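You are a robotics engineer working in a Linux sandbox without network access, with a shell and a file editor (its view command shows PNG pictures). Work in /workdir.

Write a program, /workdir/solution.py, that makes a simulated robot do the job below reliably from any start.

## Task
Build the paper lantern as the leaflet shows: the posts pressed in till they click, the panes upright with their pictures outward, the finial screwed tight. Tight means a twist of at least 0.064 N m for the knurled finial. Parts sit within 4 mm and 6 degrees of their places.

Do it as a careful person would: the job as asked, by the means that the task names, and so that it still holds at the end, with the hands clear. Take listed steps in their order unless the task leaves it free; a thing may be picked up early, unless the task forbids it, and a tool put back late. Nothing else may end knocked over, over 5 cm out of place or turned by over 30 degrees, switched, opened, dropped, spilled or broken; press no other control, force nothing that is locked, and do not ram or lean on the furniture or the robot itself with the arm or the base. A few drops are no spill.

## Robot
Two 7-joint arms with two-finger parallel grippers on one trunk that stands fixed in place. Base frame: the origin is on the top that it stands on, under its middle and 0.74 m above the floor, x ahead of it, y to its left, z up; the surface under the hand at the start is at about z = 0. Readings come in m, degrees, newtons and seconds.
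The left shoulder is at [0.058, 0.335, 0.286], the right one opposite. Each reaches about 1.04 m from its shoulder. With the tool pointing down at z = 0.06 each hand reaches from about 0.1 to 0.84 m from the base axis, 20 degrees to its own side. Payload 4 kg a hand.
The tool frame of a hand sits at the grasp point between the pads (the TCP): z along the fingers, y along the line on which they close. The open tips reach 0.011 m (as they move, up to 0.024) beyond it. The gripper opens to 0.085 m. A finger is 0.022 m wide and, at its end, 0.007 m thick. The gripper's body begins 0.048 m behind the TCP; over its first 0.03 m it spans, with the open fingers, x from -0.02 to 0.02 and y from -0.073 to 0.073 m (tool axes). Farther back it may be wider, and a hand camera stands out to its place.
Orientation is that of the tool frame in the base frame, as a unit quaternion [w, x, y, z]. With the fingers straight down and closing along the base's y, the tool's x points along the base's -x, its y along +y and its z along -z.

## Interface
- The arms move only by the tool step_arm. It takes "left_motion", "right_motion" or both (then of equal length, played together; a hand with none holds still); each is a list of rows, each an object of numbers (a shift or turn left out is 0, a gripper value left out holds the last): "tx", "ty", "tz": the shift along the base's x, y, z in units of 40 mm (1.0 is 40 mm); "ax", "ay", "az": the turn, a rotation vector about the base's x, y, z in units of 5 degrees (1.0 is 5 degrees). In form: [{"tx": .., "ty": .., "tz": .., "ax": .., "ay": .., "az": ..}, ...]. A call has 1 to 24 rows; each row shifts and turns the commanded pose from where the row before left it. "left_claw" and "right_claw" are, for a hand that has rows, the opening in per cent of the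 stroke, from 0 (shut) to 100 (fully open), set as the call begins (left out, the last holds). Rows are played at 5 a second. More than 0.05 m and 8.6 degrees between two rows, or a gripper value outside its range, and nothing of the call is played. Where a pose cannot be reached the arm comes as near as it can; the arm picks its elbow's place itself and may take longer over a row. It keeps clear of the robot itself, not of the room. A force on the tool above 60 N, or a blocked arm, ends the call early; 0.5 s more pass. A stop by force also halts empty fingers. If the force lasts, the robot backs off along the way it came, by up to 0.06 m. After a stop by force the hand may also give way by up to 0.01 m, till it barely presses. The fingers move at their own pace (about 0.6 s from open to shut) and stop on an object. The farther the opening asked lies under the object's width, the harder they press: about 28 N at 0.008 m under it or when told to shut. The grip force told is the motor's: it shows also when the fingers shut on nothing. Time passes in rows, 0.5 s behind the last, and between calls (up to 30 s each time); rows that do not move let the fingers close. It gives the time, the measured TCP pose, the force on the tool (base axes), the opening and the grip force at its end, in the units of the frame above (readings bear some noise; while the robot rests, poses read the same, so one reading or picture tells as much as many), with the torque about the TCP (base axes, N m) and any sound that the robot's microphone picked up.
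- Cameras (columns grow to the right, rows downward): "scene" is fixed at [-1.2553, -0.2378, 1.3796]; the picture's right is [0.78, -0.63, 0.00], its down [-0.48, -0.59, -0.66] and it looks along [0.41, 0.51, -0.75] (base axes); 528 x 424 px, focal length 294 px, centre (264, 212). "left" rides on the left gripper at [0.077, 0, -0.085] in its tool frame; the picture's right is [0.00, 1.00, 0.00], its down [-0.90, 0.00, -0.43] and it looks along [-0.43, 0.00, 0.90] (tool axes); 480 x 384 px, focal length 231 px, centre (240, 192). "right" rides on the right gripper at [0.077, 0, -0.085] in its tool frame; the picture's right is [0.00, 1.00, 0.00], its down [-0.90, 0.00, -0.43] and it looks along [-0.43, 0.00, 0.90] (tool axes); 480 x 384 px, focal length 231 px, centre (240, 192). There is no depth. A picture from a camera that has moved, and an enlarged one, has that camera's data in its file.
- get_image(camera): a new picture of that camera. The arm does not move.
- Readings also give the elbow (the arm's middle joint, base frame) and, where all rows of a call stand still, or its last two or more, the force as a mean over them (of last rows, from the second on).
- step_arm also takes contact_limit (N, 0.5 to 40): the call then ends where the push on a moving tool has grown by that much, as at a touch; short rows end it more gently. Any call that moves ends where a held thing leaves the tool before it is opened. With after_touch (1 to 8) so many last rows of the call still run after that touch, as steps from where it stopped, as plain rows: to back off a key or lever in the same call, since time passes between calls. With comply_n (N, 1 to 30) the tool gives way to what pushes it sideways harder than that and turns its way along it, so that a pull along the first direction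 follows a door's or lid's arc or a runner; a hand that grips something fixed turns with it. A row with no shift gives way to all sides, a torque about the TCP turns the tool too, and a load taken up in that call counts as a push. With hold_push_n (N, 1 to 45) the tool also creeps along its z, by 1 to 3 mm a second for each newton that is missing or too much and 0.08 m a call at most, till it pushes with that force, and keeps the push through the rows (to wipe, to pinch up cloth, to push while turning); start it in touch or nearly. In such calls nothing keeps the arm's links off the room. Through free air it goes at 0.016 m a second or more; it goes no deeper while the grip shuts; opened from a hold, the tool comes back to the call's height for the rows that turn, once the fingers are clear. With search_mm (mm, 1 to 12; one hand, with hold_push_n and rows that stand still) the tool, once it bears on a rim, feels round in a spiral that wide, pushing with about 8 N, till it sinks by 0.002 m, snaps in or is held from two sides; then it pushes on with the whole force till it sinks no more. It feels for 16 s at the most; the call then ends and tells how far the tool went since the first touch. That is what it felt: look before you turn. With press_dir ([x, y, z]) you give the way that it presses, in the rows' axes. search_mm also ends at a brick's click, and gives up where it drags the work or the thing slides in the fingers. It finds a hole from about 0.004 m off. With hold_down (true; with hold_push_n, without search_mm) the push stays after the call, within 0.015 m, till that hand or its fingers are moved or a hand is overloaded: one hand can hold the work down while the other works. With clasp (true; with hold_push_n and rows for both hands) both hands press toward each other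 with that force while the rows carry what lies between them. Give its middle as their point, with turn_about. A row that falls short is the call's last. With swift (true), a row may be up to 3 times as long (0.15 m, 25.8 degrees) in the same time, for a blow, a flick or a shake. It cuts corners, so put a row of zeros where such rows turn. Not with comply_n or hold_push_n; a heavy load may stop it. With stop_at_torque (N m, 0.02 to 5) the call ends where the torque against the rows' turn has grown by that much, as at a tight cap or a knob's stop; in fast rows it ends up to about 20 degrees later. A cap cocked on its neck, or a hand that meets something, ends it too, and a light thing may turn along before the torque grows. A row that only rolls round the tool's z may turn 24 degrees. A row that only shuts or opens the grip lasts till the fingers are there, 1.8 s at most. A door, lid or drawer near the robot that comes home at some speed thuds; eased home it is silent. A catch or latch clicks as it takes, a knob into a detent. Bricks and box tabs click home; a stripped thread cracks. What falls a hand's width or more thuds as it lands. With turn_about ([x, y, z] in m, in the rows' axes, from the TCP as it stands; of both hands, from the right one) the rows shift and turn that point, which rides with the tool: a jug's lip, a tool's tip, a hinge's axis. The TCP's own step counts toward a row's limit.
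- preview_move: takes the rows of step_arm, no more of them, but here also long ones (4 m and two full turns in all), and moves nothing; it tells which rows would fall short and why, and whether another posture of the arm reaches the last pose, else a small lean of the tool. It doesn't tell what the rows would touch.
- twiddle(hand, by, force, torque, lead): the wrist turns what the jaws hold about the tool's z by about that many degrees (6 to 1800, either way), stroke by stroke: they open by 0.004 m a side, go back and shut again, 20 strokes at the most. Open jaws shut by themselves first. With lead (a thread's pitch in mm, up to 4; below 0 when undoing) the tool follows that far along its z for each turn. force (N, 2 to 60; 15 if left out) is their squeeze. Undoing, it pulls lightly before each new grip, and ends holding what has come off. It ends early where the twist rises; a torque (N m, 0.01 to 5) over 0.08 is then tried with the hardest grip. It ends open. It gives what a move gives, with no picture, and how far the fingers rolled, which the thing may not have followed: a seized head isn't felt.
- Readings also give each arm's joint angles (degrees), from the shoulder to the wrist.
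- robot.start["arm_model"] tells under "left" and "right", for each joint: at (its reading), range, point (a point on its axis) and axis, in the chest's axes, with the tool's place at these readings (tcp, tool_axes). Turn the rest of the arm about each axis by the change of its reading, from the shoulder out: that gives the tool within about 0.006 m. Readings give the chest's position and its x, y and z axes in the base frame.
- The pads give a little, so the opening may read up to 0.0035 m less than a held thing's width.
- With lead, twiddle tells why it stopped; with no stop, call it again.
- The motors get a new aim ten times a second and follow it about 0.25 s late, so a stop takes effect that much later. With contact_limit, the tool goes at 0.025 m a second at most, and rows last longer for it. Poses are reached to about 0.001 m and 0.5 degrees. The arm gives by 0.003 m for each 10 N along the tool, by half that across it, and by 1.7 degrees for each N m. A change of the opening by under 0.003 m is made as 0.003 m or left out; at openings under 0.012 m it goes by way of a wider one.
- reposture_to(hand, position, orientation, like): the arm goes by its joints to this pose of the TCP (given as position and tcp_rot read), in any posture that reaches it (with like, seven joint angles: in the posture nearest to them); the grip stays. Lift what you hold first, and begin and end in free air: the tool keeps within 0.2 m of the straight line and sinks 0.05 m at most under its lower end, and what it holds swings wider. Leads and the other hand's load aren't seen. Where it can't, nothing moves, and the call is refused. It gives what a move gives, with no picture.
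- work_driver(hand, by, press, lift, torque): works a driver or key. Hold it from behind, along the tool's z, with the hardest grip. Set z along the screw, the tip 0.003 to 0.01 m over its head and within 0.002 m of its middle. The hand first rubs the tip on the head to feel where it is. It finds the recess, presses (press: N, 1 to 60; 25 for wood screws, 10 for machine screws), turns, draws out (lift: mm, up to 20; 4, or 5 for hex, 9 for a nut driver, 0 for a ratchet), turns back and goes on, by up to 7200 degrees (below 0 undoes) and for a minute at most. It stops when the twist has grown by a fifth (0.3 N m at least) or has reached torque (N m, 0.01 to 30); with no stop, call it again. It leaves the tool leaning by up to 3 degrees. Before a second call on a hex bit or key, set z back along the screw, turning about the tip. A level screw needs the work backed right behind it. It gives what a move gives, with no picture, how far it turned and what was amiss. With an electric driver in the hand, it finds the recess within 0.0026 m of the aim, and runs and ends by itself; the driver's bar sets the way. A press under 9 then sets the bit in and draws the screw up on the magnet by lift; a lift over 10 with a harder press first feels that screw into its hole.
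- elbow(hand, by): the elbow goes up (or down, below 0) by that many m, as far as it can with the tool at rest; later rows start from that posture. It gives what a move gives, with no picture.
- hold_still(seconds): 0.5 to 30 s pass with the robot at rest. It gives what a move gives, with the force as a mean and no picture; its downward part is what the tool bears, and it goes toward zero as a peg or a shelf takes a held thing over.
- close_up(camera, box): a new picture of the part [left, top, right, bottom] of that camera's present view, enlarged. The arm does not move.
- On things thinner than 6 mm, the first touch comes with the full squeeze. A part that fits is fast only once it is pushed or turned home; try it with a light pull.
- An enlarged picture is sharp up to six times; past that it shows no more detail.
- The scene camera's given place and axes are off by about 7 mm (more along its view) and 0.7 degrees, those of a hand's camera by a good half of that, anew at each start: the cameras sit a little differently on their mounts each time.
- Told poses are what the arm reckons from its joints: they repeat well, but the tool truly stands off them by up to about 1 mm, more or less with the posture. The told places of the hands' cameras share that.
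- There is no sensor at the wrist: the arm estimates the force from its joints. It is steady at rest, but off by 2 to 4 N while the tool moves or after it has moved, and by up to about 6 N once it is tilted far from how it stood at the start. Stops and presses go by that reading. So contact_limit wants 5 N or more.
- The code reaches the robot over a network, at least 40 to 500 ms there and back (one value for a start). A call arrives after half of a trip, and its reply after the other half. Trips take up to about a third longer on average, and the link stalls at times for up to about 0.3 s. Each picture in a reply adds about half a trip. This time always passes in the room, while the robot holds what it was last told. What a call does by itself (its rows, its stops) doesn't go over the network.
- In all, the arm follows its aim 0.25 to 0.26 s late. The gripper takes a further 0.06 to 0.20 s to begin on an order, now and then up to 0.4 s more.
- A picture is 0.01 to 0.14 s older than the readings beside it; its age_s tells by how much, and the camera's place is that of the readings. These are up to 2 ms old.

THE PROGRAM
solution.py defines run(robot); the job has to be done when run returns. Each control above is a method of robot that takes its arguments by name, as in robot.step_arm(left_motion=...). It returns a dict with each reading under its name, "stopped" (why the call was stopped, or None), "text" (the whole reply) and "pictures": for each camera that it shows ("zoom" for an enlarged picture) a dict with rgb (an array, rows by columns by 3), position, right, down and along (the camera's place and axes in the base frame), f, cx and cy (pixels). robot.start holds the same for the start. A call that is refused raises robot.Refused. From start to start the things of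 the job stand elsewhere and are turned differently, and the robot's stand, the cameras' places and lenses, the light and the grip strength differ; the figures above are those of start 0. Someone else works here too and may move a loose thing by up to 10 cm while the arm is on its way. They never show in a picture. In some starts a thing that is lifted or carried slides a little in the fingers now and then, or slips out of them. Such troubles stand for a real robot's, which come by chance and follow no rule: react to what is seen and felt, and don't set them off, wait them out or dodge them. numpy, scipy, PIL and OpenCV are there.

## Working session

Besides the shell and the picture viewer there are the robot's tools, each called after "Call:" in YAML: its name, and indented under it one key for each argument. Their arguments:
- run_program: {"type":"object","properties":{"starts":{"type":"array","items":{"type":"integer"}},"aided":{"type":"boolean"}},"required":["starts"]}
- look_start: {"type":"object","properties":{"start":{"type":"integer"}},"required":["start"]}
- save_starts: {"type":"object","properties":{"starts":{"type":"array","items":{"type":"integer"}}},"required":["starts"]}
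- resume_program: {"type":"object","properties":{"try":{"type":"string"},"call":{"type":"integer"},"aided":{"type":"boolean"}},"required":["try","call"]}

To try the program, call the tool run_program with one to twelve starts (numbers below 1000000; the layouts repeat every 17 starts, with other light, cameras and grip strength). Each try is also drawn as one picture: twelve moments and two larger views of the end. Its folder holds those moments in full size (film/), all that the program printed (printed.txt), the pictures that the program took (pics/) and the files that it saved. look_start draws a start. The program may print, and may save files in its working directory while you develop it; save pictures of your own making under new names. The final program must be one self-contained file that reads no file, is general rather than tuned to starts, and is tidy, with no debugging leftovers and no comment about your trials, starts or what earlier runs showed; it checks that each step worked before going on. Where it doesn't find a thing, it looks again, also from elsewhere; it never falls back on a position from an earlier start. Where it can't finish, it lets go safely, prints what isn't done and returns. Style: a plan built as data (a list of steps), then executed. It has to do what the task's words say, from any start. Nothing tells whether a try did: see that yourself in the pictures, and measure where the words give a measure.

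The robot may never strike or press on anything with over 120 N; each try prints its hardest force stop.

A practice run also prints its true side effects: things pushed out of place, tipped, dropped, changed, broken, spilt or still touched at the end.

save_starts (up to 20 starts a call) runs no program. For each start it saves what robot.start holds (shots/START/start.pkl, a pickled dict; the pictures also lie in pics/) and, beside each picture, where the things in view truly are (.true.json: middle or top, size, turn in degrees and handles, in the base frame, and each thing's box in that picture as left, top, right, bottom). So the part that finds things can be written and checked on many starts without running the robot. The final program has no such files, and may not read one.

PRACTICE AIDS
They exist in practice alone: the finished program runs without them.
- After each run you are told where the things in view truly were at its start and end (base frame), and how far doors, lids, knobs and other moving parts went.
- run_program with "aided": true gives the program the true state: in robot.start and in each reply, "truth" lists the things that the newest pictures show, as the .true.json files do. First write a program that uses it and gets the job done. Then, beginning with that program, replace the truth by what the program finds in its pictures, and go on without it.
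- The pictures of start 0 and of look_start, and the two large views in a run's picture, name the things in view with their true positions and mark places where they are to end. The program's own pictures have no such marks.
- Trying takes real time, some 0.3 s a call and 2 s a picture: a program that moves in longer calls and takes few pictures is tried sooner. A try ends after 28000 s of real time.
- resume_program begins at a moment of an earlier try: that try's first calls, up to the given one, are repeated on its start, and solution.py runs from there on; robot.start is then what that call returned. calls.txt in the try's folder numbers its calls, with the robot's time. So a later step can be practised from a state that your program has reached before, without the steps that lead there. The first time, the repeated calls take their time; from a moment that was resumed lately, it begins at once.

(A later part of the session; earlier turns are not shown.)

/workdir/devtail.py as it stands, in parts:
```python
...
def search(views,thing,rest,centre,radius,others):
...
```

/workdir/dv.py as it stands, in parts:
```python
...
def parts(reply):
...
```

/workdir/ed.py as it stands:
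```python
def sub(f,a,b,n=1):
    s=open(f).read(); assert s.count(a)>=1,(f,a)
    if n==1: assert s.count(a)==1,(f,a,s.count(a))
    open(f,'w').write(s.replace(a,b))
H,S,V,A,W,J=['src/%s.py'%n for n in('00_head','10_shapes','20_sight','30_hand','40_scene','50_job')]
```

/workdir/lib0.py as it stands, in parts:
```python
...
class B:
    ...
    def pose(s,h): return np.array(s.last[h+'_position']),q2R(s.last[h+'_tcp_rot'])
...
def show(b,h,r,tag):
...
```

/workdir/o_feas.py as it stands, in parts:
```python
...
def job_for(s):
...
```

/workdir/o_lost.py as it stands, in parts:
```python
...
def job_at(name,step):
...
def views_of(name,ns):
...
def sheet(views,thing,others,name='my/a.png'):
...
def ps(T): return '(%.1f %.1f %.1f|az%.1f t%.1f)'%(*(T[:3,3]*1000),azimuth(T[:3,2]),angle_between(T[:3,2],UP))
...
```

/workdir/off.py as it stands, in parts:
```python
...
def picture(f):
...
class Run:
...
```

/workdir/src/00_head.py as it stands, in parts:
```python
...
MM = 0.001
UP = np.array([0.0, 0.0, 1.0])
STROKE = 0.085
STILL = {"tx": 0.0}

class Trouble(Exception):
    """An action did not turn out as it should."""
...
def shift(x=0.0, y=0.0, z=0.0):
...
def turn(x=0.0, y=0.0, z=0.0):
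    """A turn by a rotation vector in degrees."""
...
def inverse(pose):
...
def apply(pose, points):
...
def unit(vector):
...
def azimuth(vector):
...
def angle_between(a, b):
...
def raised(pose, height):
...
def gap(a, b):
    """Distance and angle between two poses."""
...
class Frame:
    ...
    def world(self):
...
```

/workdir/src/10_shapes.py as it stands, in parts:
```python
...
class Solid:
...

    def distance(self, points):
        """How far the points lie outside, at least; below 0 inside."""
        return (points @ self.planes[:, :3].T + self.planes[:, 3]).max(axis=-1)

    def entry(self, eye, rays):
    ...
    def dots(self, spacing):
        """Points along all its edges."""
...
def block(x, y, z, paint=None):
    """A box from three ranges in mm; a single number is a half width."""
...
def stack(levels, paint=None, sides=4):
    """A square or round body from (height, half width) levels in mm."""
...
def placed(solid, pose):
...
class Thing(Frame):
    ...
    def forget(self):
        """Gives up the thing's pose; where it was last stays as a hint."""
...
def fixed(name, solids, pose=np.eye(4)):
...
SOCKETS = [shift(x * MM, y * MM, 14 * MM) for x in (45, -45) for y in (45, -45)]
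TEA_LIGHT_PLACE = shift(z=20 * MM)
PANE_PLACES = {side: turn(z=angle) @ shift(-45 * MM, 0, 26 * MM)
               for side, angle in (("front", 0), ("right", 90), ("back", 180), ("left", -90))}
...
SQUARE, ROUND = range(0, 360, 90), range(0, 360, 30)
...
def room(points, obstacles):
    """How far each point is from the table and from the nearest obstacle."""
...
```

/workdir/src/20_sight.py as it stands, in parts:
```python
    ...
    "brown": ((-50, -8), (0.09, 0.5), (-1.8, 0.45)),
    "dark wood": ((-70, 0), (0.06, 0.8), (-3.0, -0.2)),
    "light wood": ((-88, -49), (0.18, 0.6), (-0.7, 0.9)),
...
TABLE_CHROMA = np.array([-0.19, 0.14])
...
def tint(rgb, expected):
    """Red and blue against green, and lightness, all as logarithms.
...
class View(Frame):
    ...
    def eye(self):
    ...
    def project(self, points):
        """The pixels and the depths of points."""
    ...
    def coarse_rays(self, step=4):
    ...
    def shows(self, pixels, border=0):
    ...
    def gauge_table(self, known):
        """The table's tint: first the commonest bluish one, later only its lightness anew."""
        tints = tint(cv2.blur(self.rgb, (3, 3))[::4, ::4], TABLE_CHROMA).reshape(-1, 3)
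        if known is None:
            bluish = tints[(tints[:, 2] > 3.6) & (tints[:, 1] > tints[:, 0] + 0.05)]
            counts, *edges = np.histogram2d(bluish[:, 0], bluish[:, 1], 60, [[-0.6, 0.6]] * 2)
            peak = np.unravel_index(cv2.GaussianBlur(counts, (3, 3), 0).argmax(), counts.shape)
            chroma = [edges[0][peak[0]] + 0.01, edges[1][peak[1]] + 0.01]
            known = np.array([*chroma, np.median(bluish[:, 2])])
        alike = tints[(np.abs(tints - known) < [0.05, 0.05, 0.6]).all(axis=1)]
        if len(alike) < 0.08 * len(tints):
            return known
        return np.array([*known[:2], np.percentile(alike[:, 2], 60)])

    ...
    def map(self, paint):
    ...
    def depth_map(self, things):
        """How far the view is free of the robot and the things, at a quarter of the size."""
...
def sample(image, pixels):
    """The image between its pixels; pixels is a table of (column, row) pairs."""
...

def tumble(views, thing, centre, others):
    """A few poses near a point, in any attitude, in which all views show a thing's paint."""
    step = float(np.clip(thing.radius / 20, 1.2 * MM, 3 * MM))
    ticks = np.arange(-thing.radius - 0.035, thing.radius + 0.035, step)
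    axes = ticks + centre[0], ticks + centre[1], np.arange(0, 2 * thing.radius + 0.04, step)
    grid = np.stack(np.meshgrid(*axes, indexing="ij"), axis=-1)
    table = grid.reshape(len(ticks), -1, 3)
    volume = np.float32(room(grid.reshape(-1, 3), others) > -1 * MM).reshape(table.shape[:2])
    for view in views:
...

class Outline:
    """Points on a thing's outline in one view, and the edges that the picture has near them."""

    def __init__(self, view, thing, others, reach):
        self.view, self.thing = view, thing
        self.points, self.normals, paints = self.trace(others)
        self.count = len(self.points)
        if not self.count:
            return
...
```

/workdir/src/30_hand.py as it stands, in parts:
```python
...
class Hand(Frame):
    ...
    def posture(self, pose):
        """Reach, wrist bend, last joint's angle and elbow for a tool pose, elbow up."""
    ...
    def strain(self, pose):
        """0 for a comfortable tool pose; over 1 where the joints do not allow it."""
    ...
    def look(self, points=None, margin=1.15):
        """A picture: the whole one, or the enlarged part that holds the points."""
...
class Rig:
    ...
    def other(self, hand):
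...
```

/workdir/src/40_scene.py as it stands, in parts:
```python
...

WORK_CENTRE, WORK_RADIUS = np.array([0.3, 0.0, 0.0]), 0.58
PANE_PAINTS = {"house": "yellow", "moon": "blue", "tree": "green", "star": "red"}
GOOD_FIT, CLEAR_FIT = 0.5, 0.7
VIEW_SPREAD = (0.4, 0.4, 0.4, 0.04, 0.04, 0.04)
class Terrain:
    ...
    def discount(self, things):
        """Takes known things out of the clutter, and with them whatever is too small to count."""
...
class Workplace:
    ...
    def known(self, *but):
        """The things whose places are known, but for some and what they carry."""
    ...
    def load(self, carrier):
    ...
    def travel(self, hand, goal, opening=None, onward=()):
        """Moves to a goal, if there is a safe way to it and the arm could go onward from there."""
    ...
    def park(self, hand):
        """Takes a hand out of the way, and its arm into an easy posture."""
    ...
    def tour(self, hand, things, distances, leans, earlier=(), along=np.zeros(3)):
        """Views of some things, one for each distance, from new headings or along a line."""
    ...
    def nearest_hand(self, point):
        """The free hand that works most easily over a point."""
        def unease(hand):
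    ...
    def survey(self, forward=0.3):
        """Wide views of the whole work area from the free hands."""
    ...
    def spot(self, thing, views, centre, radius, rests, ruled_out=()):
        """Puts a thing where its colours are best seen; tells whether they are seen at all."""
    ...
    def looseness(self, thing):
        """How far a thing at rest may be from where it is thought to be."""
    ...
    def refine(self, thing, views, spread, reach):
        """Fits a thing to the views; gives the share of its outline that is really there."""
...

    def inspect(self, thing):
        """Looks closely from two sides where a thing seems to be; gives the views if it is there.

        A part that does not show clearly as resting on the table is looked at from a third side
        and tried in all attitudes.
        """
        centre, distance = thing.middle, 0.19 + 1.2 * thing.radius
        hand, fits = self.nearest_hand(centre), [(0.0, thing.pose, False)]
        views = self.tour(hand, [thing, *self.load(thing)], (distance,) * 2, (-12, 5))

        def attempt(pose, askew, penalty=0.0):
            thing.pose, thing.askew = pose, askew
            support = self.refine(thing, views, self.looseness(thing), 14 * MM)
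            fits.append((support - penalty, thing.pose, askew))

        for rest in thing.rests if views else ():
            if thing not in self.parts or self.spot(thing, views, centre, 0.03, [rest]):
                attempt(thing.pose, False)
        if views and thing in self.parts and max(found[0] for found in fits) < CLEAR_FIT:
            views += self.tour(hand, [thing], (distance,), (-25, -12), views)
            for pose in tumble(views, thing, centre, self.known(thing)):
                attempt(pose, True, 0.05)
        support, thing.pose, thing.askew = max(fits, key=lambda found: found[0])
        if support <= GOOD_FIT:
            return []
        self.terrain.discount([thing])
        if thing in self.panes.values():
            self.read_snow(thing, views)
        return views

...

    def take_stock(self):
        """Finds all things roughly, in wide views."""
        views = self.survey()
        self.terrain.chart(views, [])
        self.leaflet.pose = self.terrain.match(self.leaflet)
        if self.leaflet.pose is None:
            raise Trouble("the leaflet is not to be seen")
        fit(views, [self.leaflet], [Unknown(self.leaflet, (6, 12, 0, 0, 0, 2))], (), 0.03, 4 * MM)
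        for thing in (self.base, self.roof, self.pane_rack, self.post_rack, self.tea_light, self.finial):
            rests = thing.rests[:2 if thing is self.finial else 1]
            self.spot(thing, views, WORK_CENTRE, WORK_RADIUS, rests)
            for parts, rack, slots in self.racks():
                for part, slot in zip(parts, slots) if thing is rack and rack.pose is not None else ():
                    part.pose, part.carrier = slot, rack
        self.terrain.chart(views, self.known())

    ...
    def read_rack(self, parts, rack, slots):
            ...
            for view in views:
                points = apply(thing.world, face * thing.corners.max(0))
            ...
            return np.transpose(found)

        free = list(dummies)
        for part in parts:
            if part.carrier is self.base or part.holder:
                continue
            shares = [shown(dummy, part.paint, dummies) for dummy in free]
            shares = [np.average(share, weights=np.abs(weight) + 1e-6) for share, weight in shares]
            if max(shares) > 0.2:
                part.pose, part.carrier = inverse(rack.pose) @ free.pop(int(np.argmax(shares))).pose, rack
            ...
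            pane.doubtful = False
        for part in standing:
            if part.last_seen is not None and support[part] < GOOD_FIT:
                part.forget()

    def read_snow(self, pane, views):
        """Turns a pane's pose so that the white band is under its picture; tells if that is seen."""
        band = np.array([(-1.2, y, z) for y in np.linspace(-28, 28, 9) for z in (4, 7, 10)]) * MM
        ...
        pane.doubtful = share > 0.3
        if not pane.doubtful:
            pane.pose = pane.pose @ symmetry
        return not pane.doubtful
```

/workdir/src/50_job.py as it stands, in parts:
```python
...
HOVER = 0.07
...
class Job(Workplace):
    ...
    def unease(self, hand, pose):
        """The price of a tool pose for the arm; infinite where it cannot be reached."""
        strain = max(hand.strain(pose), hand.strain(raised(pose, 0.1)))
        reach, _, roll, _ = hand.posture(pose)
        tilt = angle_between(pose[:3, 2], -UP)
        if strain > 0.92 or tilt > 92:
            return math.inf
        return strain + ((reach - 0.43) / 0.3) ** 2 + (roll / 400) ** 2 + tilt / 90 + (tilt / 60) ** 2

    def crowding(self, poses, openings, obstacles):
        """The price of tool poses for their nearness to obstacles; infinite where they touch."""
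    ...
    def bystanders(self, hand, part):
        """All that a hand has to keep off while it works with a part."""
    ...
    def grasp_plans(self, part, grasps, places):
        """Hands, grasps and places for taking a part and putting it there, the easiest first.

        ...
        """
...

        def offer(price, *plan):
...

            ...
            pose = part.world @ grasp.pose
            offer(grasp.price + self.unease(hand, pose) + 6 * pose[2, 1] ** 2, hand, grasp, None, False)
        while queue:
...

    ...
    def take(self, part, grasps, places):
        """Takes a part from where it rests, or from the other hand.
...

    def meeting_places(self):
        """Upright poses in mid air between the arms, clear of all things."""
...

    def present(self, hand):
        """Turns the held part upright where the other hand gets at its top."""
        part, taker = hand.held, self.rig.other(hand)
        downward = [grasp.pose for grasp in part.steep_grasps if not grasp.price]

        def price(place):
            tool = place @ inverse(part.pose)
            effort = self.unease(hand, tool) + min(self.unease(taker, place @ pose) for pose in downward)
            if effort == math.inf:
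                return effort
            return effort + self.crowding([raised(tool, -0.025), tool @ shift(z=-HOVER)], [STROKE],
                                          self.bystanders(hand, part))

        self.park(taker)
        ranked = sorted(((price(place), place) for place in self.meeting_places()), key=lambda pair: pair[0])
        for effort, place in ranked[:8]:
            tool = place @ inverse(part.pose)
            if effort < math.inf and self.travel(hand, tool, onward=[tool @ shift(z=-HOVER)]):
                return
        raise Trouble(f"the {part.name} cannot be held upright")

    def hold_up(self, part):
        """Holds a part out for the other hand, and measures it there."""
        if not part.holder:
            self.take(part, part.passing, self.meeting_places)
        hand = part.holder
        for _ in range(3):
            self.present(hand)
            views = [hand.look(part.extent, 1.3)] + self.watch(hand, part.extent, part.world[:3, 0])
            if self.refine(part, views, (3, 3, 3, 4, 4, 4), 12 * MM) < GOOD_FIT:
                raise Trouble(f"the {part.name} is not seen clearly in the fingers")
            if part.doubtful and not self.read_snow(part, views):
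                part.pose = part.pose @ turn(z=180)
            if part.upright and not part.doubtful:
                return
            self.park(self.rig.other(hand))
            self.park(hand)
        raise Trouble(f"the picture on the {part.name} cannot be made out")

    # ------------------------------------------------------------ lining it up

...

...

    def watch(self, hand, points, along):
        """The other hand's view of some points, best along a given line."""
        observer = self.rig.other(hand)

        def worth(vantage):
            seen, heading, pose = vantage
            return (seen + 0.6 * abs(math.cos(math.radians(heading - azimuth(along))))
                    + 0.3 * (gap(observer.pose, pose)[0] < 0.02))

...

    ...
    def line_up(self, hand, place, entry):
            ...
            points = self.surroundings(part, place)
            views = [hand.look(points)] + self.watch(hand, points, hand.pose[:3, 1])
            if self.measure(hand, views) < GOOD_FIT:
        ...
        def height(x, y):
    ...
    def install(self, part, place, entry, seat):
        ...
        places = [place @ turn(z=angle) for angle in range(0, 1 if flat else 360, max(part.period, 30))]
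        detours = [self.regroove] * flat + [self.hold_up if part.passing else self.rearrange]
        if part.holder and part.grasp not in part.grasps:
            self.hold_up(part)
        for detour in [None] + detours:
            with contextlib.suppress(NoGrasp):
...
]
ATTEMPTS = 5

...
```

```bash
cd /workdir && cat > /tmp/t1.py <<'EOF'
import sys; sys.path.insert(0,'/workdir')
from o_lost import *
for name,ns,P in(('023_start157',[219,222],[(286,-192,18,-78)]),('023_start156',[242,245],[(317,-97,18,0)]),('023_start163',[195,198],[(240,-58,44,-58)]),('023_start162',[184,187],[(310,-75,44,5)])):
    vs,r=views_of(name,ns)
    for v in vs:
        x,y,z,a=P[0]; T=shift(x*MM,y*MM,z*MM)@turn(z=a)
        out=[]
        for off_ in(-14,-10.5,-6,0,6,10.5,14):
            px,_=v.project(apply(T,[(l*MM,off_*MM,0) for l in range(-35,35,3)]))
            t=tint(sample(v.rgb,px[None])[0],(0,0))-(v.table_tint-[*TABLE_CHROMA,0]); m=np.median(t,0)
            out.append('%4.0f/%.2f/%5.2f'%(np.degrees(np.arctan2(m[1],m[0])),np.hypot(m[0],m[1]),m[2]))
        print(name[-3:],' '.join(out))
EOF
python3 /tmp/t1.py
```

```text
157  141/0.19/-0.13  141/0.19/-0.14  -37/0.27/-0.04  -37/0.60/-1.77  -34/0.26/-0.09  -18/0.14/-0.96  141/0.17/-0.55
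157  141/0.18/-0.12  140/0.18/-0.13  -37/0.24/-0.00  -38/0.73/-1.97  -34/0.21/-0.03  -20/0.16/-0.81  130/0.12/-0.86
156  143/0.19/-0.07  143/0.17/-0.13  -32/0.20/-0.03  -29/0.11/-0.57  -33/0.21/-0.01   26/0.06/-1.24  143/0.12/-0.74
156  -34/0.30/-1.05    3/0.12/-1.00  -35/0.30/-0.20  -45/0.59/-1.48  -38/0.34/-0.18  143/0.19/-0.35  144/0.20/-0.36
163  139/0.21/-0.05  133/0.15/-0.07  -20/0.15/-0.14  -32/0.29/-0.97  -29/0.22/-0.05  -34/0.29/-1.13  -27/0.31/-1.66
163  140/0.22/-0.21  132/0.15/-0.24  -25/0.20/-0.25  -34/0.25/-0.49  -32/0.28/-0.16  -26/0.17/-0.44  -27/0.15/-0.34
162  -33/0.24/-0.58  -34/0.27/-0.61  -34/0.28/-0.49  -33/0.28/-0.53  -35/0.28/-0.57  -35/0.32/-0.73  -37/0.31/-0.65
162  -30/0.22/-0.54  -33/0.26/-0.55  -33/0.27/-0.65  -33/0.27/-0.53  -34/0.27/-0.61  -35/0.32/-0.95  -36/0.30/-0.82
```

```bash
cd /workdir && cat > /tmp/e5.py <<'EOF'
import sys; sys.path.insert(0,'/workdir')
from ed import *
s=open(V).read()
a=s.index('def tumble('); b=s.index('class Outline:')
s=s[:a]+'''def novelty(view, things):
    """From 0 to 1, how unlike each pixel is to the rest of the known surface that it should show."""
    rays = view.coarse_rays(3)
    depth = view.eye[2] / np.maximum(-rays[..., 2], 1e-6)
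    surfaces = np.zeros(depth.shape, np.float32)
    solids = [placed(solid, thing.world) for thing in things for solid in thing.solids + thing.marks]
    for index, solid in enumerate(solids, 1):
        entry = solid.entry(view.eye, rays)
        nearer = entry < depth
        depth[nearer] = entry[nearer]
        top = view.eye[2] + entry[nearer] * rays[nearer, 2] > solid.corners[:, 2].max() - 0.1 * MM
        surfaces[nearer] = 2 * index + top
    surfaces = cv2.resize(surfaces, tuple(view.size), interpolation=cv2.INTER_NEAREST)
    tints = tint(cv2.GaussianBlur(view.rgb, (0, 0), 0.6), (0.0, 0.0))
    result = 1 - view.map("table")
    for surface in np.unique(surfaces[surfaces > 0]):
        colours = tints[surfaces == surface]
        away = (colours - np.median(colours, axis=0)) / [0.2, 0.25, 0.6]
        result[surfaces == surface] = 1 - np.exp(-(away ** 2).sum(axis=1))
    return result


class Stray:
    """The search, near a point, for a part that may lie in any attitude on any of the known things."""

    def __init__(self, views, part, centre, radius, others, allowed):
        self.part, self.chance = part, np.random.default_rng(0)
        self.step = max(radius / 55, 1.5 * MM)
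        ticks = np.arange(-radius, radius, self.step)
        ground = np.stack(np.meshgrid(ticks + centre[0], ticks + centre[1], [0.0], indexing="ij"), axis=-1)
        self.origin, sky = ground[0, 0, 0], centre + 100 * UP
        depths = [np.minimum(thing.entry(sky, ground[:, :, 0] - sky), 1) for thing in others]
        self.floor = cv2.erode(sky[2] * (1 - np.min(depths, axis=0)), np.ones((3, 3)))
        grid = ground + np.arange(0, 0.2, self.step)[:, None] * UP
        free = allowed(ground[:, :, 0]) [..., None] & (grid[..., 2] > self.floor[..., None] - 2 * self.step)
        self.volumes = self.carve(views, grid, free, others)
        self.dots = np.vstack([solid.dots(8 * MM) for solid in part.solids]) - part.centre
        self.dots = self.chance.permutation(self.dots)[:160]
        self.probes = {paint: self.probe(paint) for paint in self.volumes}

    def carve(self, views, grid, free, others):
        """For each of the part's paints, where in space all views show it as something new."""
        paints = dict.fromkeys(solid.paint for solid in self.part.solids if solid.paint)
        table = grid.reshape(len(grid), -1, 3)
        logs, count = np.zeros((len(paints), *table.shape[:2])), np.zeros(table.shape[:2])
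        for view in views:
            pixels, depth = view.project(table)
            seen = view.shows(pixels) & (sample(view.depth_map(others), (pixels - 2) / 4) > depth - 8 * MM)
            new, count = novelty(view, others), count + seen
            blur = max(0.6, 1.2 * MM * view.focal / np.median(depth))
            for log, paint in zip(logs, paints):
                log += seen * np.log(0.02 + sample(cv2.GaussianBlur(new * view.map(paint), (0, 0), blur), pixels))
        volumes = np.exp((logs + np.log(0.1) * 0.3) / (count + 0.3)) * np.minimum(count / 2, 1) ** 2
        return {paint: gaussian_filter(np.float32(volume.reshape(free.shape) * free), 0.5)
                for paint, volume in zip(paints, volumes)}

    def probe(self, paint):
        """Points within the part's solid of a paint, and points around it."""
        solid = next(solid for solid in self.part.solids if solid.paint == paint)
        middle = (solid.corners.min(0) + solid.corners.max(0)) / 2
        rim = self.chance.permutation(solid.dots(4 * MM))[:40] - middle
        outward = rim / np.abs(rim).max(axis=0)
        inside = rim - np.clip(rim * self.chance.uniform(0.2, 0.7, (len(rim), 1)), -8 * MM, 8 * MM)
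        return np.array([inside, rim + 4 * MM * outward]) + middle - self.part.centre

    def cells(self, places, turns, points):
        """Where points of the part lie in the grid, for many poses; axis first."""
        return ((turns.as_matrix() @ points.T).transpose(1, 0, 2) + (places - self.origin).T[..., None]) / self.step

    def floor_at(self, cells):
        x, y = np.rint(cells[:2]).astype(int).clip(0, len(self.floor) - 1)
        return self.floor[x, y]

    def landed(self, places, turns):
        """The places raised or lowered until the part touches what is under it."""
        cells = self.cells(places, turns, self.dots)
        return places + (self.floor_at(cells) - cells[2] * self.step).max(axis=1)[:, None] * UP

    def scores(self, places, turns):
        """How well the volumes show the part in many poses; lying low counts for a little."""
        total = 2 * (self.floor_at((places - self.origin).T / self.step) - places[:, 2]).clip(-0.03, 0)
        for paint, volume in self.volumes.items():
            inside, around = (map_coordinates(volume, self.cells(places, turns, points), order=1).mean(axis=1)
                              for points in self.probes[paint])
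            total += (inside - 0.5 * around) * (1.0 if paint == self.part.paint else 0.3)
        return total

    def score(self, pose):
        return self.scores(apply(pose, [self.part.centre]), Rotation.from_matrix([pose[:3, :3]]))[0]

    def poses(self, count):
        """The best poses that differ from each other, found by a random search."""
        part, chance, tries = self.part, self.chance, 16000
        weights = np.float64(self.volumes[part.paint]) ** 2 + 1e-12
        cells = chance.choice(weights.size, tries, p=weights.ravel() / weights.sum())
        places = self.origin + self.step * np.transpose(np.unravel_index(cells, weights.shape))
        rests = np.array(part.rests)[chance.integers(len(part.rests), size=tries // 2), :3, :3]
        level = Rotation.from_rotvec(chance.uniform(0, 2 * np.pi, (len(rests), 1)) * UP) * Rotation.from_matrix(rests)
        turns = Rotation.from_quat(np.vstack([level.as_quat(), chance.normal(size=(len(rests), 4))]))
        places = self.landed(places, turns)
        best = np.argsort(-self.scores(places, turns))[:300]
        places, turns = places[best], turns[best]
        scores = self.scores(places, turns)
        for width in np.geomspace(0.2, 0.02, 80):
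            spins = chance.normal(0, width, places.shape)
            spins[:, :2] *= chance.integers(2, size=(len(spins), 1))
            new_turns = Rotation.from_rotvec(spins) * turns
            new_places = self.landed(places + chance.normal(0, width * part.radius / 2, places.shape), new_turns)
            new_scores = self.scores(new_places, new_turns)
            better = (new_scores > scores)[:, None]
            places, scores = np.where(better, new_places, places), np.maximum(new_scores, scores)
            turns = Rotation.from_quat(np.where(better, new_turns.as_quat(), turns.as_quat()))
        ends = self.cells(places, turns, part.radius * np.array([UP, -UP])) * self.step
        poses = []
        while len(poses) < count and scores.max() > 0.02:
            index = scores.argmax()
            spin = turns[int(index)].as_rotvec(degrees=True)
            poses.append(shift(*places[index]) @ turn(*spin) @ shift(*-part.centre))
            scores[np.linalg.norm(ends - ends[:, [index]], axis=0).max(axis=1) < 8 * MM] = 0
        return poses


'''+s[b:]
open(V,'w').write(s)
sub(V,'"dark wood": ((-70, 0), (0.06, 0.8), (-3.0, -0.2)),','"dark wood": ((-60, 0), (0.06, 0.8), (-3.0, 0.25)),')
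sub(V,'''        tints = tint(cv2.blur(self.rgb, (3, 3))[::4, ::4], TABLE_CHROMA).reshape(-1, 3)
        if known is None:
            bluish = tints[(tints[:, 2] > 3.6) & (tints[:, 1] > tints[:, 0] + 0.05)]
''','''        tints = tint(cv2.blur(self.rgb, (3, 3))[2::4, 2::4], TABLE_CHROMA).reshape(-1, 3)
        if known is None:
            rays = self.coarse_rays().reshape(-1, 3)
            ground = self.eye + rays * self.eye[2] / np.maximum(-rays[:, 2:], 1e-6)
            ours = np.linalg.norm(ground - WORK_CENTRE, axis=1) < 0.42
            bluish = tints[ours & (tints[:, 2] > 3.6) & (tints[:, 1] > tints[:, 0] + 0.05)]
''')
sub(V,'''"""The table's tint: first the commonest bluish one, later only its lightness anew."""''','''"""The table's tint: first the commonest bluish one before the robot, later its lightness anew."""''')
sub(W,'WORK_CENTRE, WORK_RADIUS = np.array([0.3, 0.0, 0.0]), 0.58\n','')
sub(H,'STROKE = 0.085\n','WORK_CENTRE, WORK_RADIUS = np.array([0.3, 0.0, 0.0]), 0.58\nSTROKE = 0.085\n')
EOF
python3 /tmp/e5.py; cat > /tmp/t2.py <<'EOF'
import sys; sys.path.insert(0,'/workdir')
from o_lost import *
ims=[]
for name,step,ns,idx,c,truth in(('023_start157',8,[213,216],3,(.3,-.2),(286,-192,9)),('023_start156',7,[236,239],2,(.28,-.06),(317,-97,9)),('023_start163',8,[195,198],3,(.25,-.09),(240,-58,35)),('023_start162',7,[184,187,190,193],2,(.25,-.055),(310,-75,35)),('023_start161',11,[361,364,367,370,373,376],5,(.325,.265),(296,286,23))):
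    job=job_at(name,step); part=job.parts[idx]; part.forget()
    r=off.Run(name)
    if name=='023_start161': ns=[n for n in r.pic if 355<n<380][-2:]
    vs,r=views_of(name,ns); others=job.known()+job.rig.stand
    t0=time.time(); st=Stray(vs,part,np.array([*c,0]),.22,others,lambda p:np.ones(p.shape[:-1],bool)); t1=time.time(); P=st.poses(8); t2=time.time()
    res=[]
    for p in P:
        s0=st.score(p); part.pose=p; part.askew=True
        su=job.refine(part,vs,job.looseness(part),14*MM); res.append((su+st.score(part.pose),su,s0,st.score(part.pose),part.pose,np.linalg.norm(apply(p,part.centre)*1000-truth),np.linalg.norm(part.middle*1000-truth)))
    print(name,ns,'%.1f %.1f %.1f'%(t1-t0,t2-t1,time.time()-t2))
    for q in sorted(res,key=lambda q:-q[0])[:4]: print('   sup %.2f score %.2f %.2f'%q[1:4],ps(q[4]),'err %.0f %.0f'%q[5:])
    part.pose=max(res,key=lambda q:q[0])[4]; ims+=sheet(vs[:2],part,job.known(part))
cv2.imwrite('my/a.png',np.vstack([np.hstack(ims[0::2][:3]),np.hstack(ims[0::2][3:]+[ims[7]])]))
EOF
python3 /tmp/t2.py
```

```text
023_start157 [213, 216] 0.8 0.6 0.2
   sup 0.95 score 0.59 0.56 (298.0 -249.3 7.4|az101.7 t88.5) err 3 1
   sup 0.97 score 0.51 0.52 (297.8 -249.2 7.2|az101.5 t87.0) err 5 1
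   sup 0.84 score 0.57 0.57 (300.1 -253.4 20.3|az102.6 t96.5) err 7 6
   sup 0.81 score 0.52 0.52 (272.3 -127.8 7.5|az-78.0 t88.3) err 3 7
023_start156 [236, 239] 0.7 0.5 0.3
   sup 0.97 score 0.76 0.80 (260.0 -95.9 9.2|az-0.9 t90.0) err 5 2
   sup 0.96 score 0.81 0.80 (259.9 -95.9 8.9|az-0.9 t89.8) err 1 2
   sup 0.96 score 0.77 0.80 (260.0 -95.8 8.9|az-1.0 t89.7) err 4 2
   sup 0.95 score 0.70 0.80 (260.0 -96.1 9.2|az-1.0 t89.5) err 10 2
023_start163 [195, 198] 0.7 0.6 0.3
   sup 0.94 score 0.64 0.59 (270.8 -108.5 34.3|az121.7 t89.9) err 1 1
   sup 0.94 score 0.57 0.57 (270.7 -108.5 34.5|az121.7 t90.1) err 3 1
   sup 0.82 score 0.47 0.47 (202.9 1.7 34.3|az-58.4 t90.0) err 11 11
   sup 0.80 score 0.47 0.47 (202.7 1.6 33.8|az-58.2 t89.3) err 12 11
023_start162 [184, 187, 190, 193] 1.3 0.6 0.7
   sup 0.88 score 0.28 0.26 (246.8 -67.0 33.7|az-7.4 t89.2) err 4 5
   sup 0.85 score 0.31 0.28 (246.9 -66.9 33.6|az-7.2 t89.0) err 10 5
   sup 0.19 score 0.30 0.27 (399.8 -81.1 3.6|az176.9 t47.3) err 49 47
   sup 0.19 score 0.31 0.27 (306.8 -83.1 82.2|az1.0 t133.4) err 43 41
023_start161 [373, 376] 0.7 0.3 0.3
   sup 0.96 score 0.59 0.63 (247.0 301.5 23.4|az-16.9 t89.3) err 5 1
   sup 0.95 score 0.62 0.63 (247.0 301.4 23.6|az-16.9 t89.3) err 6 2
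   sup 0.95 score 0.62 0.63 (247.0 301.5 23.5|az-16.9 t89.3) err 3 2
   sup 0.95 score 0.64 0.63 (247.2 301.3 23.9|az-16.9 t89.1) err 3 2
```

```bash
cd /workdir && cat > /tmp/e6.py <<'EOF'
import sys; sys.path.insert(0,'/workdir')
from ed import *
s=open(W).read()
a=s.index('    def inspect(self'); b=s.index('    def take_stock(self')
s=s[:a]+'''    def open_ground(self, points):
        """Which points lie on the table, and not under the leaflet."""
        return ~self.terrain.beyond[self.terrain.cells(points)] & (self.leaflet.distance(points + MM * UP) > 0)

    def track_down(self, part, views, centre, radius, ruled_out=()):
        """Gives a part the pose, in any attitude, that suits the views best; tells how well."""
        stray = Stray(views, part, centre, radius, self.known(part) + list(ruled_out), self.open_ground)
        fits = [(0.0, 0.0, part.pose)]
        for part.pose in stray.poses(8):
            part.carrier, part.askew = None, True
            support = self.refine(part, views, self.looseness(part), 14 * MM)
            score = stray.score(part.pose)
            fits.append((support + score, support * (score > 0.08), part.pose))
        _, support, part.pose = max(fits, key=lambda found: found[0])
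        return support

    def settle(self, part, views):
        """Gives a part the best pose of those in which it rests on the table; tells how well it suits."""
        centre, fits = part.middle, [(0.0, part.pose)]
        for rest in part.rests:
            if self.spot(part, views, centre, 0.03, [rest]):
                fits.append((self.refine(part, views, self.looseness(part), 14 * MM), part.pose))
        support, part.pose = max(fits, key=lambda found: found[0])
        return support

    def inspect(self, thing):
        """Looks closely where a thing seems to be; gives the views if it is there."""
        centre, distance = thing.middle, 0.19 + 1.2 * thing.radius
        hand = self.nearest_hand(centre)
        views = self.tour(hand, [thing, *self.load(thing)], (distance,) * 2, (-12, 5))
        if not views:
            return []
        if thing not in self.parts:
            support = self.refine(thing, views, self.looseness(thing), 14 * MM)
        else:
            support = 0.0 if thing.passing else self.settle(thing, views)
            if support < CLEAR_FIT:
                resting = support, thing.pose, False
                views += self.tour(hand, [thing], (distance,), (-25, -12), views)
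                fallen = self.track_down(thing, views, centre, thing.radius + 0.04) - 0.05, thing.pose, True
                support, thing.pose, thing.askew = max(resting, fallen, key=lambda found: found[0])
        if support <= GOOD_FIT:
            return []
        self.terrain.discount([thing])
        if thing in self.panes.values():
            self.read_snow(thing, views)
        return views

    def sightings(self, last):
        """Views to search in, with the range: first around the last known place, then all over."""
        def around(point, views):
            area = fixed("area", [block(150, 150, (0, 40))], shift(*point[:2]))
            return views + self.tour(self.nearest_hand(point), [area], (0.4, 0.4), (0, 12), views)

        views = []
        for _ in range(2) if last is not None else ():
            views = around(last, views)
            yield views, last, 0.22
        yield self.survey(), WORK_CENTRE, WORK_RADIUS
        for aside in sorted((-0.45, -0.15, 0.15, 0.45), key=lambda y: abs(y if last is None else y - last[1])):
            point = WORK_CENTRE + [0, aside, 0]
            yield around(point, []), point, 0.26

    def locate(self, thing):
        """Finds a thing that is not where it was thought to be; gives close views of it."""
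        believed = thing.pose
        last = thing.last_seen if believed is None else thing.middle
        for views, centre, radius in self.sightings(last):
            ruled_out = []

            def sighted():
                if thing in self.parts and radius < WORK_RADIUS:
                    return self.track_down(thing, views, centre, radius, ruled_out) > 0.4
                return self.spot(thing, views, centre, radius, thing.rests, ruled_out)

            while len(ruled_out) < 2 and views and sighted():
                close = self.inspect(thing)
                if close:
                    return close
                ruled_out.append(fixed("mistake", thing.solids, thing.pose))
            thing.pose = believed
        raise Trouble(f"the {thing.name} is nowhere to be seen")

'''+s[b:]
open(W,'w').write(s)
sub(W,'''    def distance(self, points):
        cells = np.rint((points[:, :2] - self.grid[0, 0, :2]) / self.CELL).astype(int).clip(0, len(self.grid) - 1)
        return points[:, 2] - self.height[cells[:, 1], cells[:, 0]]
''','''    def cells(self, points):
        index = np.rint((points - self.grid[0, 0]) / self.CELL).astype(int).clip(0, len(self.grid) - 1)
        return index[..., 1], index[..., 0]

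    def distance(self, points):
        return points[:, 2] - self.height[self.cells(points)]
''')
sub(W,'''        for part in parts:
            if part.carrier is self.base or part.holder:
                continue
''','''        lost = [part for part in parts if part.pose is None]
        for part in self.load(rack) + lost:
''')
sub(W,'''        for part in standing:
            if part.last_seen is not None and support[part] < GOOD_FIT:
                part.forget()
''','''        for part in standing:
            if part in lost and part.last_seen is not None and support[part] < GOOD_FIT:
                part.pose = part.carrier = None
''')
sub(W,'''            if max(shares) > 0.2:''','''            if max(shares, default=0.0) > 0.2:''')
sub(W,'''        """Turns a pane's pose so that the white band is under its picture; tells if that is seen."""''','''        """Turns a pane's pose so that the white band is under its picture.

        Where no view shows the band, the picture is taken to face away from the last view.
        """''')
sub(W,'''        if not pane.doubtful:
            pane.pose = pane.pose @ symmetry
        return not pane.doubtful
''','''        if pane.doubtful:
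            symmetry = turn(z=180 * ((pane.middle - views[-1].eye) @ pane.world[:3, 0] > 0))
        pane.pose = pane.pose @ symmetry
''')
s=open(J).read()
a=s.index('    def meeting_places(self'); b=s.index('    # ------------------------------------------------------------ lining it up')
s=s[:a]+'''    def present(self, hand):
        """Holds a part between the arms: its top toward the other hand, or else its picture."""
        part, taker = hand.held, self.rig.other(hand)
        others, sight = self.bystanders(hand, part), unit(np.array([0.0, taker.side, 0.7]))
        wanted = [grasp.pose for grasp in part.steep_grasps if not grasp.price]
        points = np.array(list(itertools.product((0.3, 0.42), (-0.1, 0.0, 0.1), (0.22, 0.28))))
        attitudes = [turn(z=taker.side * heading) @ turn(y=180 - tilt) @ turn(z=roll)
                     for heading in (45, 90) for tilt in (0, 45, 70, 90) for roll in ROUND]

        def price(tool):
            place, effort = tool @ part.pose, self.unease(hand, tool)
            if effort < math.inf and part.doubtful:
                return effort + 20 * max(0.0, 0.6 + place[:3, 0] @ sight)
            return effort + min(self.unease(taker, place @ pose) for pose in wanted if effort < math.inf or 1)

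        self.park(taker)
        tools = [shift(*point - apply(attitude @ part.pose, part.centre)) @ attitude
                 for point in points[room(points, others) > part.radius] for attitude in attitudes]
        for tool in sorted(tools, key=price)[:20]:
            back = tool @ shift(z=-HOVER)
            if self.crowding([raised(tool, -0.02), back], [STROKE], others) < 1 and self.travel(hand, tool, None, [back]):
                return
        raise Trouble(f"the {part.name} cannot be held out")

    def hold_out(self, part):
        """Holds a part out for the other hand, and measures it there."""
        hand = part.holder
        for _ in range(4):
            self.present(hand)
            views = [hand.look(part.extent, 1.3)] + self.watch(hand, part.extent, [part.world[:3, 0]])
            if self.refine(part, views, (3, 3, 3, 4, 4, 4), 12 * MM) < GOOD_FIT:
                raise Trouble(f"the {part.name} is not seen clearly in the fingers")
            if not part.doubtful:
                return
            self.read_snow(part, views)
            for grasp in part.grasps:
                distance, angle = gap(grasp.pose, inverse(part.pose))
                if distance < 4 * MM and angle < 7 and not part.doubtful:
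                    part.grasp = grasp
                    return
        raise Trouble(f"the picture on the {part.name} cannot be made out")

    def hand_round(self, part):
        """Takes a part by any hold that serves, so that the other hand can take a better one."""
        self.take(part, part.passing, lambda: [raised(part.world, 0.1)])
        self.hold_out(part)

'''+s[b:]
open(J,'w').write(s)
sub(J,"            return effort + min(self.unease(taker, place @ pose) for pose in wanted if effort < math.inf or 1)","            return effort + min(self.unease(taker, place @ pose) for pose in wanted)")
sub(J,'''    def watch(self, hand, points, along):
        """The other hand's view of some points, best along a given line."""''','''    def watch(self, hand, points, directions):
        """The other hand's view of some points, best in one of some directions."""''')
sub(J,'''            return (seen + 0.6 * abs(math.cos(math.radians(heading - azimuth(along))))
                    + 0.3 * (gap(observer.pose, pose)[0] < 0.02))''','''            facing = max(math.cos(math.radians(heading - azimuth(way))) for way in directions)
            return seen + 0.6 * facing + 0.3 * (gap(observer.pose, pose)[0] < 0.02)''')
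sub(J,'self.watch(hand, points, hand.pose[:3, 1])','self.watch(hand, points, [hand.pose[:3, 1], -hand.pose[:3, 1]])')
sub(J,'''        detours = [self.regroove] * flat + [self.hold_up if part.passing else self.rearrange]
        if part.holder and part.grasp not in part.grasps:
            self.hold_up(part)
        for detour in [None] + detours:''','''        detours = [self.regroove] * flat + [self.hand_round if part.passing else self.rearrange]
        if part.holder and part.grasp not in part.grasps:
            self.hold_out(part)
        for detour in [None] + 2 * detours:''')
sub(J,'''        strain = max(hand.strain(pose), hand.strain(raised(pose, 0.1)))
        reach, _, roll, _ = hand.posture(pose)
        tilt = angle_between(pose[:3, 2], -UP)
        if strain > 0.92 or tilt > 92:
            return math.inf
''','''        tilt = angle_between(pose[:3, 2], -UP)
        if tilt > 92 or (strain := max(hand.strain(pose), hand.strain(raised(pose, 0.1)))) > 0.92:
            return math.inf
        reach, _, roll, _ = hand.posture(pose)
''')
sub(J,"offer(grasp.price + self.unease(hand, pose) + 6 * pose[2, 1] ** 2, hand, grasp, None, False)","skew = 0.0 if part.holder else 6 * pose[2, 1] ** 2\n            offer(grasp.price + self.unease(hand, pose) + skew, hand, grasp, None, False)")
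sub(J,'ATTEMPTS = 5','ATTEMPTS = 8')
sub(V,'allowed(ground[:, :, 0]) [..., None]','allowed(ground[:, :, 0])[..., None]')
EOF
python3 /tmp/e6.py; cat > o_gr.py <<'EOF'
# offline: how often has a part lying at random near the lantern a feasible grasp?
import sys; sys.argv,args=sys.argv[:1],sys.argv[1:]
from o_feas import *
import time
from multiprocessing import Pool
kind=args[0]; N=int(args[1])
def land(job,part,rng,c,spread):
    others=job.known(part); dots=np.vstack([s.dots(5*MM) for s in part.solids]); sky=c+100*UP
    def floor(P): return 100*(1-np.min([np.minimum(t.entry(sky,P*[1,1,0]-sky),1) for t in others],axis=0))
    def drop(T):
        P=apply(T,dots); return raised(T,(floor(P)-P[:,2]).max())
    for _ in range(200):
        T=drop(shift(*(c+rng.normal(0,spread,3)*[1,1,0]))@turn(z=rng.uniform(0,360))@part.resting(90))
        if apply(T,part.centre)[2]>.06: continue
        for w in np.geomspace(8,.3,250):
            m=apply(T,part.centre); U=drop(shift(*m)@turn(*(rng.normal(0,w,3)*[1,1,0]))@shift(*-m)@T)
            if apply(U,part.centre)[2]<m[2]-1e-5: T=U
        m=apply(T,part.centre)
        if .1<m[0]<.5: return T
def one(i):
    rng=np.random.default_rng(i); job,T=job_for(i%17)
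    k=rng.integers(4) if kind=='post' else 4
    for j in range(k): job.posts[j].pose,job.posts[j].carrier=SOCKETS[j],job.base
    part={'post':job.posts[k%4],'pane':None,'finial':job.finial}[kind]
    if kind!='post': job.tea_light.pose,job.tea_light.carrier=TEA_LIGHT_PLACE,job.base
    if kind=='pane':
        n=rng.integers(4); ps=list(job.panes.values()); part=ps[n]
        for p,side in zip(ps[:n],('back','left','right')): p.pose,p.carrier=PANE_PLACES[side],job.base
    src=(job.post_rack if kind=='post' else job.pane_rack)
    if src.pose is None: return None
    u=rng.choice([0,rng.random(),rng.random(),1]); c=(src.middle*(1-u)+job.base.middle*u)*[1,1,0]
    part.pose=None; part.carrier=None; part.pose=land(job,part,rng,c,.07)
    t0=time.time(); r=next(job.grasp_plans(part,part.passing or part.grasps,[raised(part.world,.1)]),None)
    extra=EXTRA(job,part) if r is None else ''
    return (r is not None,'%d c%s tilt%.0f rel-base%s %s'%(i,(part.middle*1000).round(),angle_between(part.world[:3,2],UP),((part.middle-job.base.middle)[:2]*1000).round(),extra),time.time()-t0)
EXTRA=lambda job,part:''
if len(args)>2: exec(open(args[2]).read())
with Pool() as p: R=[r for r in p.map(one,range(N)) if r]
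print(kind,'feasible %d of %d'%(sum(r[0] for r in R),len(R)),'cpu max %.1f'%max(r[2] for r in R))
for r in [r for r in R if not r[0]][:int(os.environ.get('SHOW',12))]: print('  ',r[1])
EOF
sed -i 's/^import time$/import time,os/' o_gr.py; nproc; export OMP_NUM_THREADS=1; time python3 o_gr.py post 60 | grep -v '^no '; time python3 o_gr.py pane 60 | grep -v '^no '
```

```text
2
post feasible 41 of 60 cpu max 0.4
   1 c[139.   2.   9.] tilt90 rel-base[-161.  -98.] 
   5 c[329.  80.  33.] tilt99 rel-base[29. 80.] 
   6 c[144.  -4.   9.] tilt90 rel-base[-106.  -54.] 
   11 c[ 246. -206.    9.] tilt90 rel-base[ -54. -206.] 
   12 c[343. 203.  23.] tilt74 rel-base[ 43. 103.] 
   13 c[252.  64.  35.] tilt90 rel-base[  2. -36.] 
   15 c[ 218. -309.   21.] tilt100 rel-base[ -82. -109.] 
   18 c[199. 188.   9.] tilt90 rel-base[-101.   88.] 
   26 c[ 364. -165.   32.] tilt93 rel-base[ 64. -65.] 
   30 c[265. -51.   9.] tilt90 rel-base[  15. -151.] 
   34 c[120. 162.  30.] tilt90 rel-base[-163.   21.] 
   36 c[ 219. -197.    9.] tilt90 rel-base[ -81. -197.] 
pane feasible 29 of 60 cpu max 0.2
   1 c[282. 338.  23.] tilt90 rel-base[-18. 238.] 
   2 c[116. 318.   1.] tilt90 rel-base[-184.  318.] 
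   5 c[179.  -6.  14.] tilt94 rel-base[-121.   -6.] 
   6 c[236. 282.  23.] tilt90 rel-base[-14. 232.] 
   10 c[171.  12.   7.] tilt90 rel-base[-129.   12.] 
   11 c[255. 339.  23.] tilt90 rel-base[-45. 339.] 
   15 c[157. -39.  23.] tilt90 rel-base[-143.  161.] 
   19 c[ 240. -106.   15.] tilt94 rel-base[ -60. -106.] 
   23 c[228. 250.  23.] tilt90 rel-base[-22. 200.] 
   25 c[143. 352.   1.] tilt90 rel-base[-157.  252.] 
   27 c[314. 194.  19.] tilt82 rel-base[ 14. 194.] 
   29 c[273. 321.  23.] tilt90 rel-base[-27. 221.] 
real	0m18.511s
user	0m34.905s
sys	0m0.205s

real	0m17.029s
user	0m31.442s
sys	0m0.200s
```

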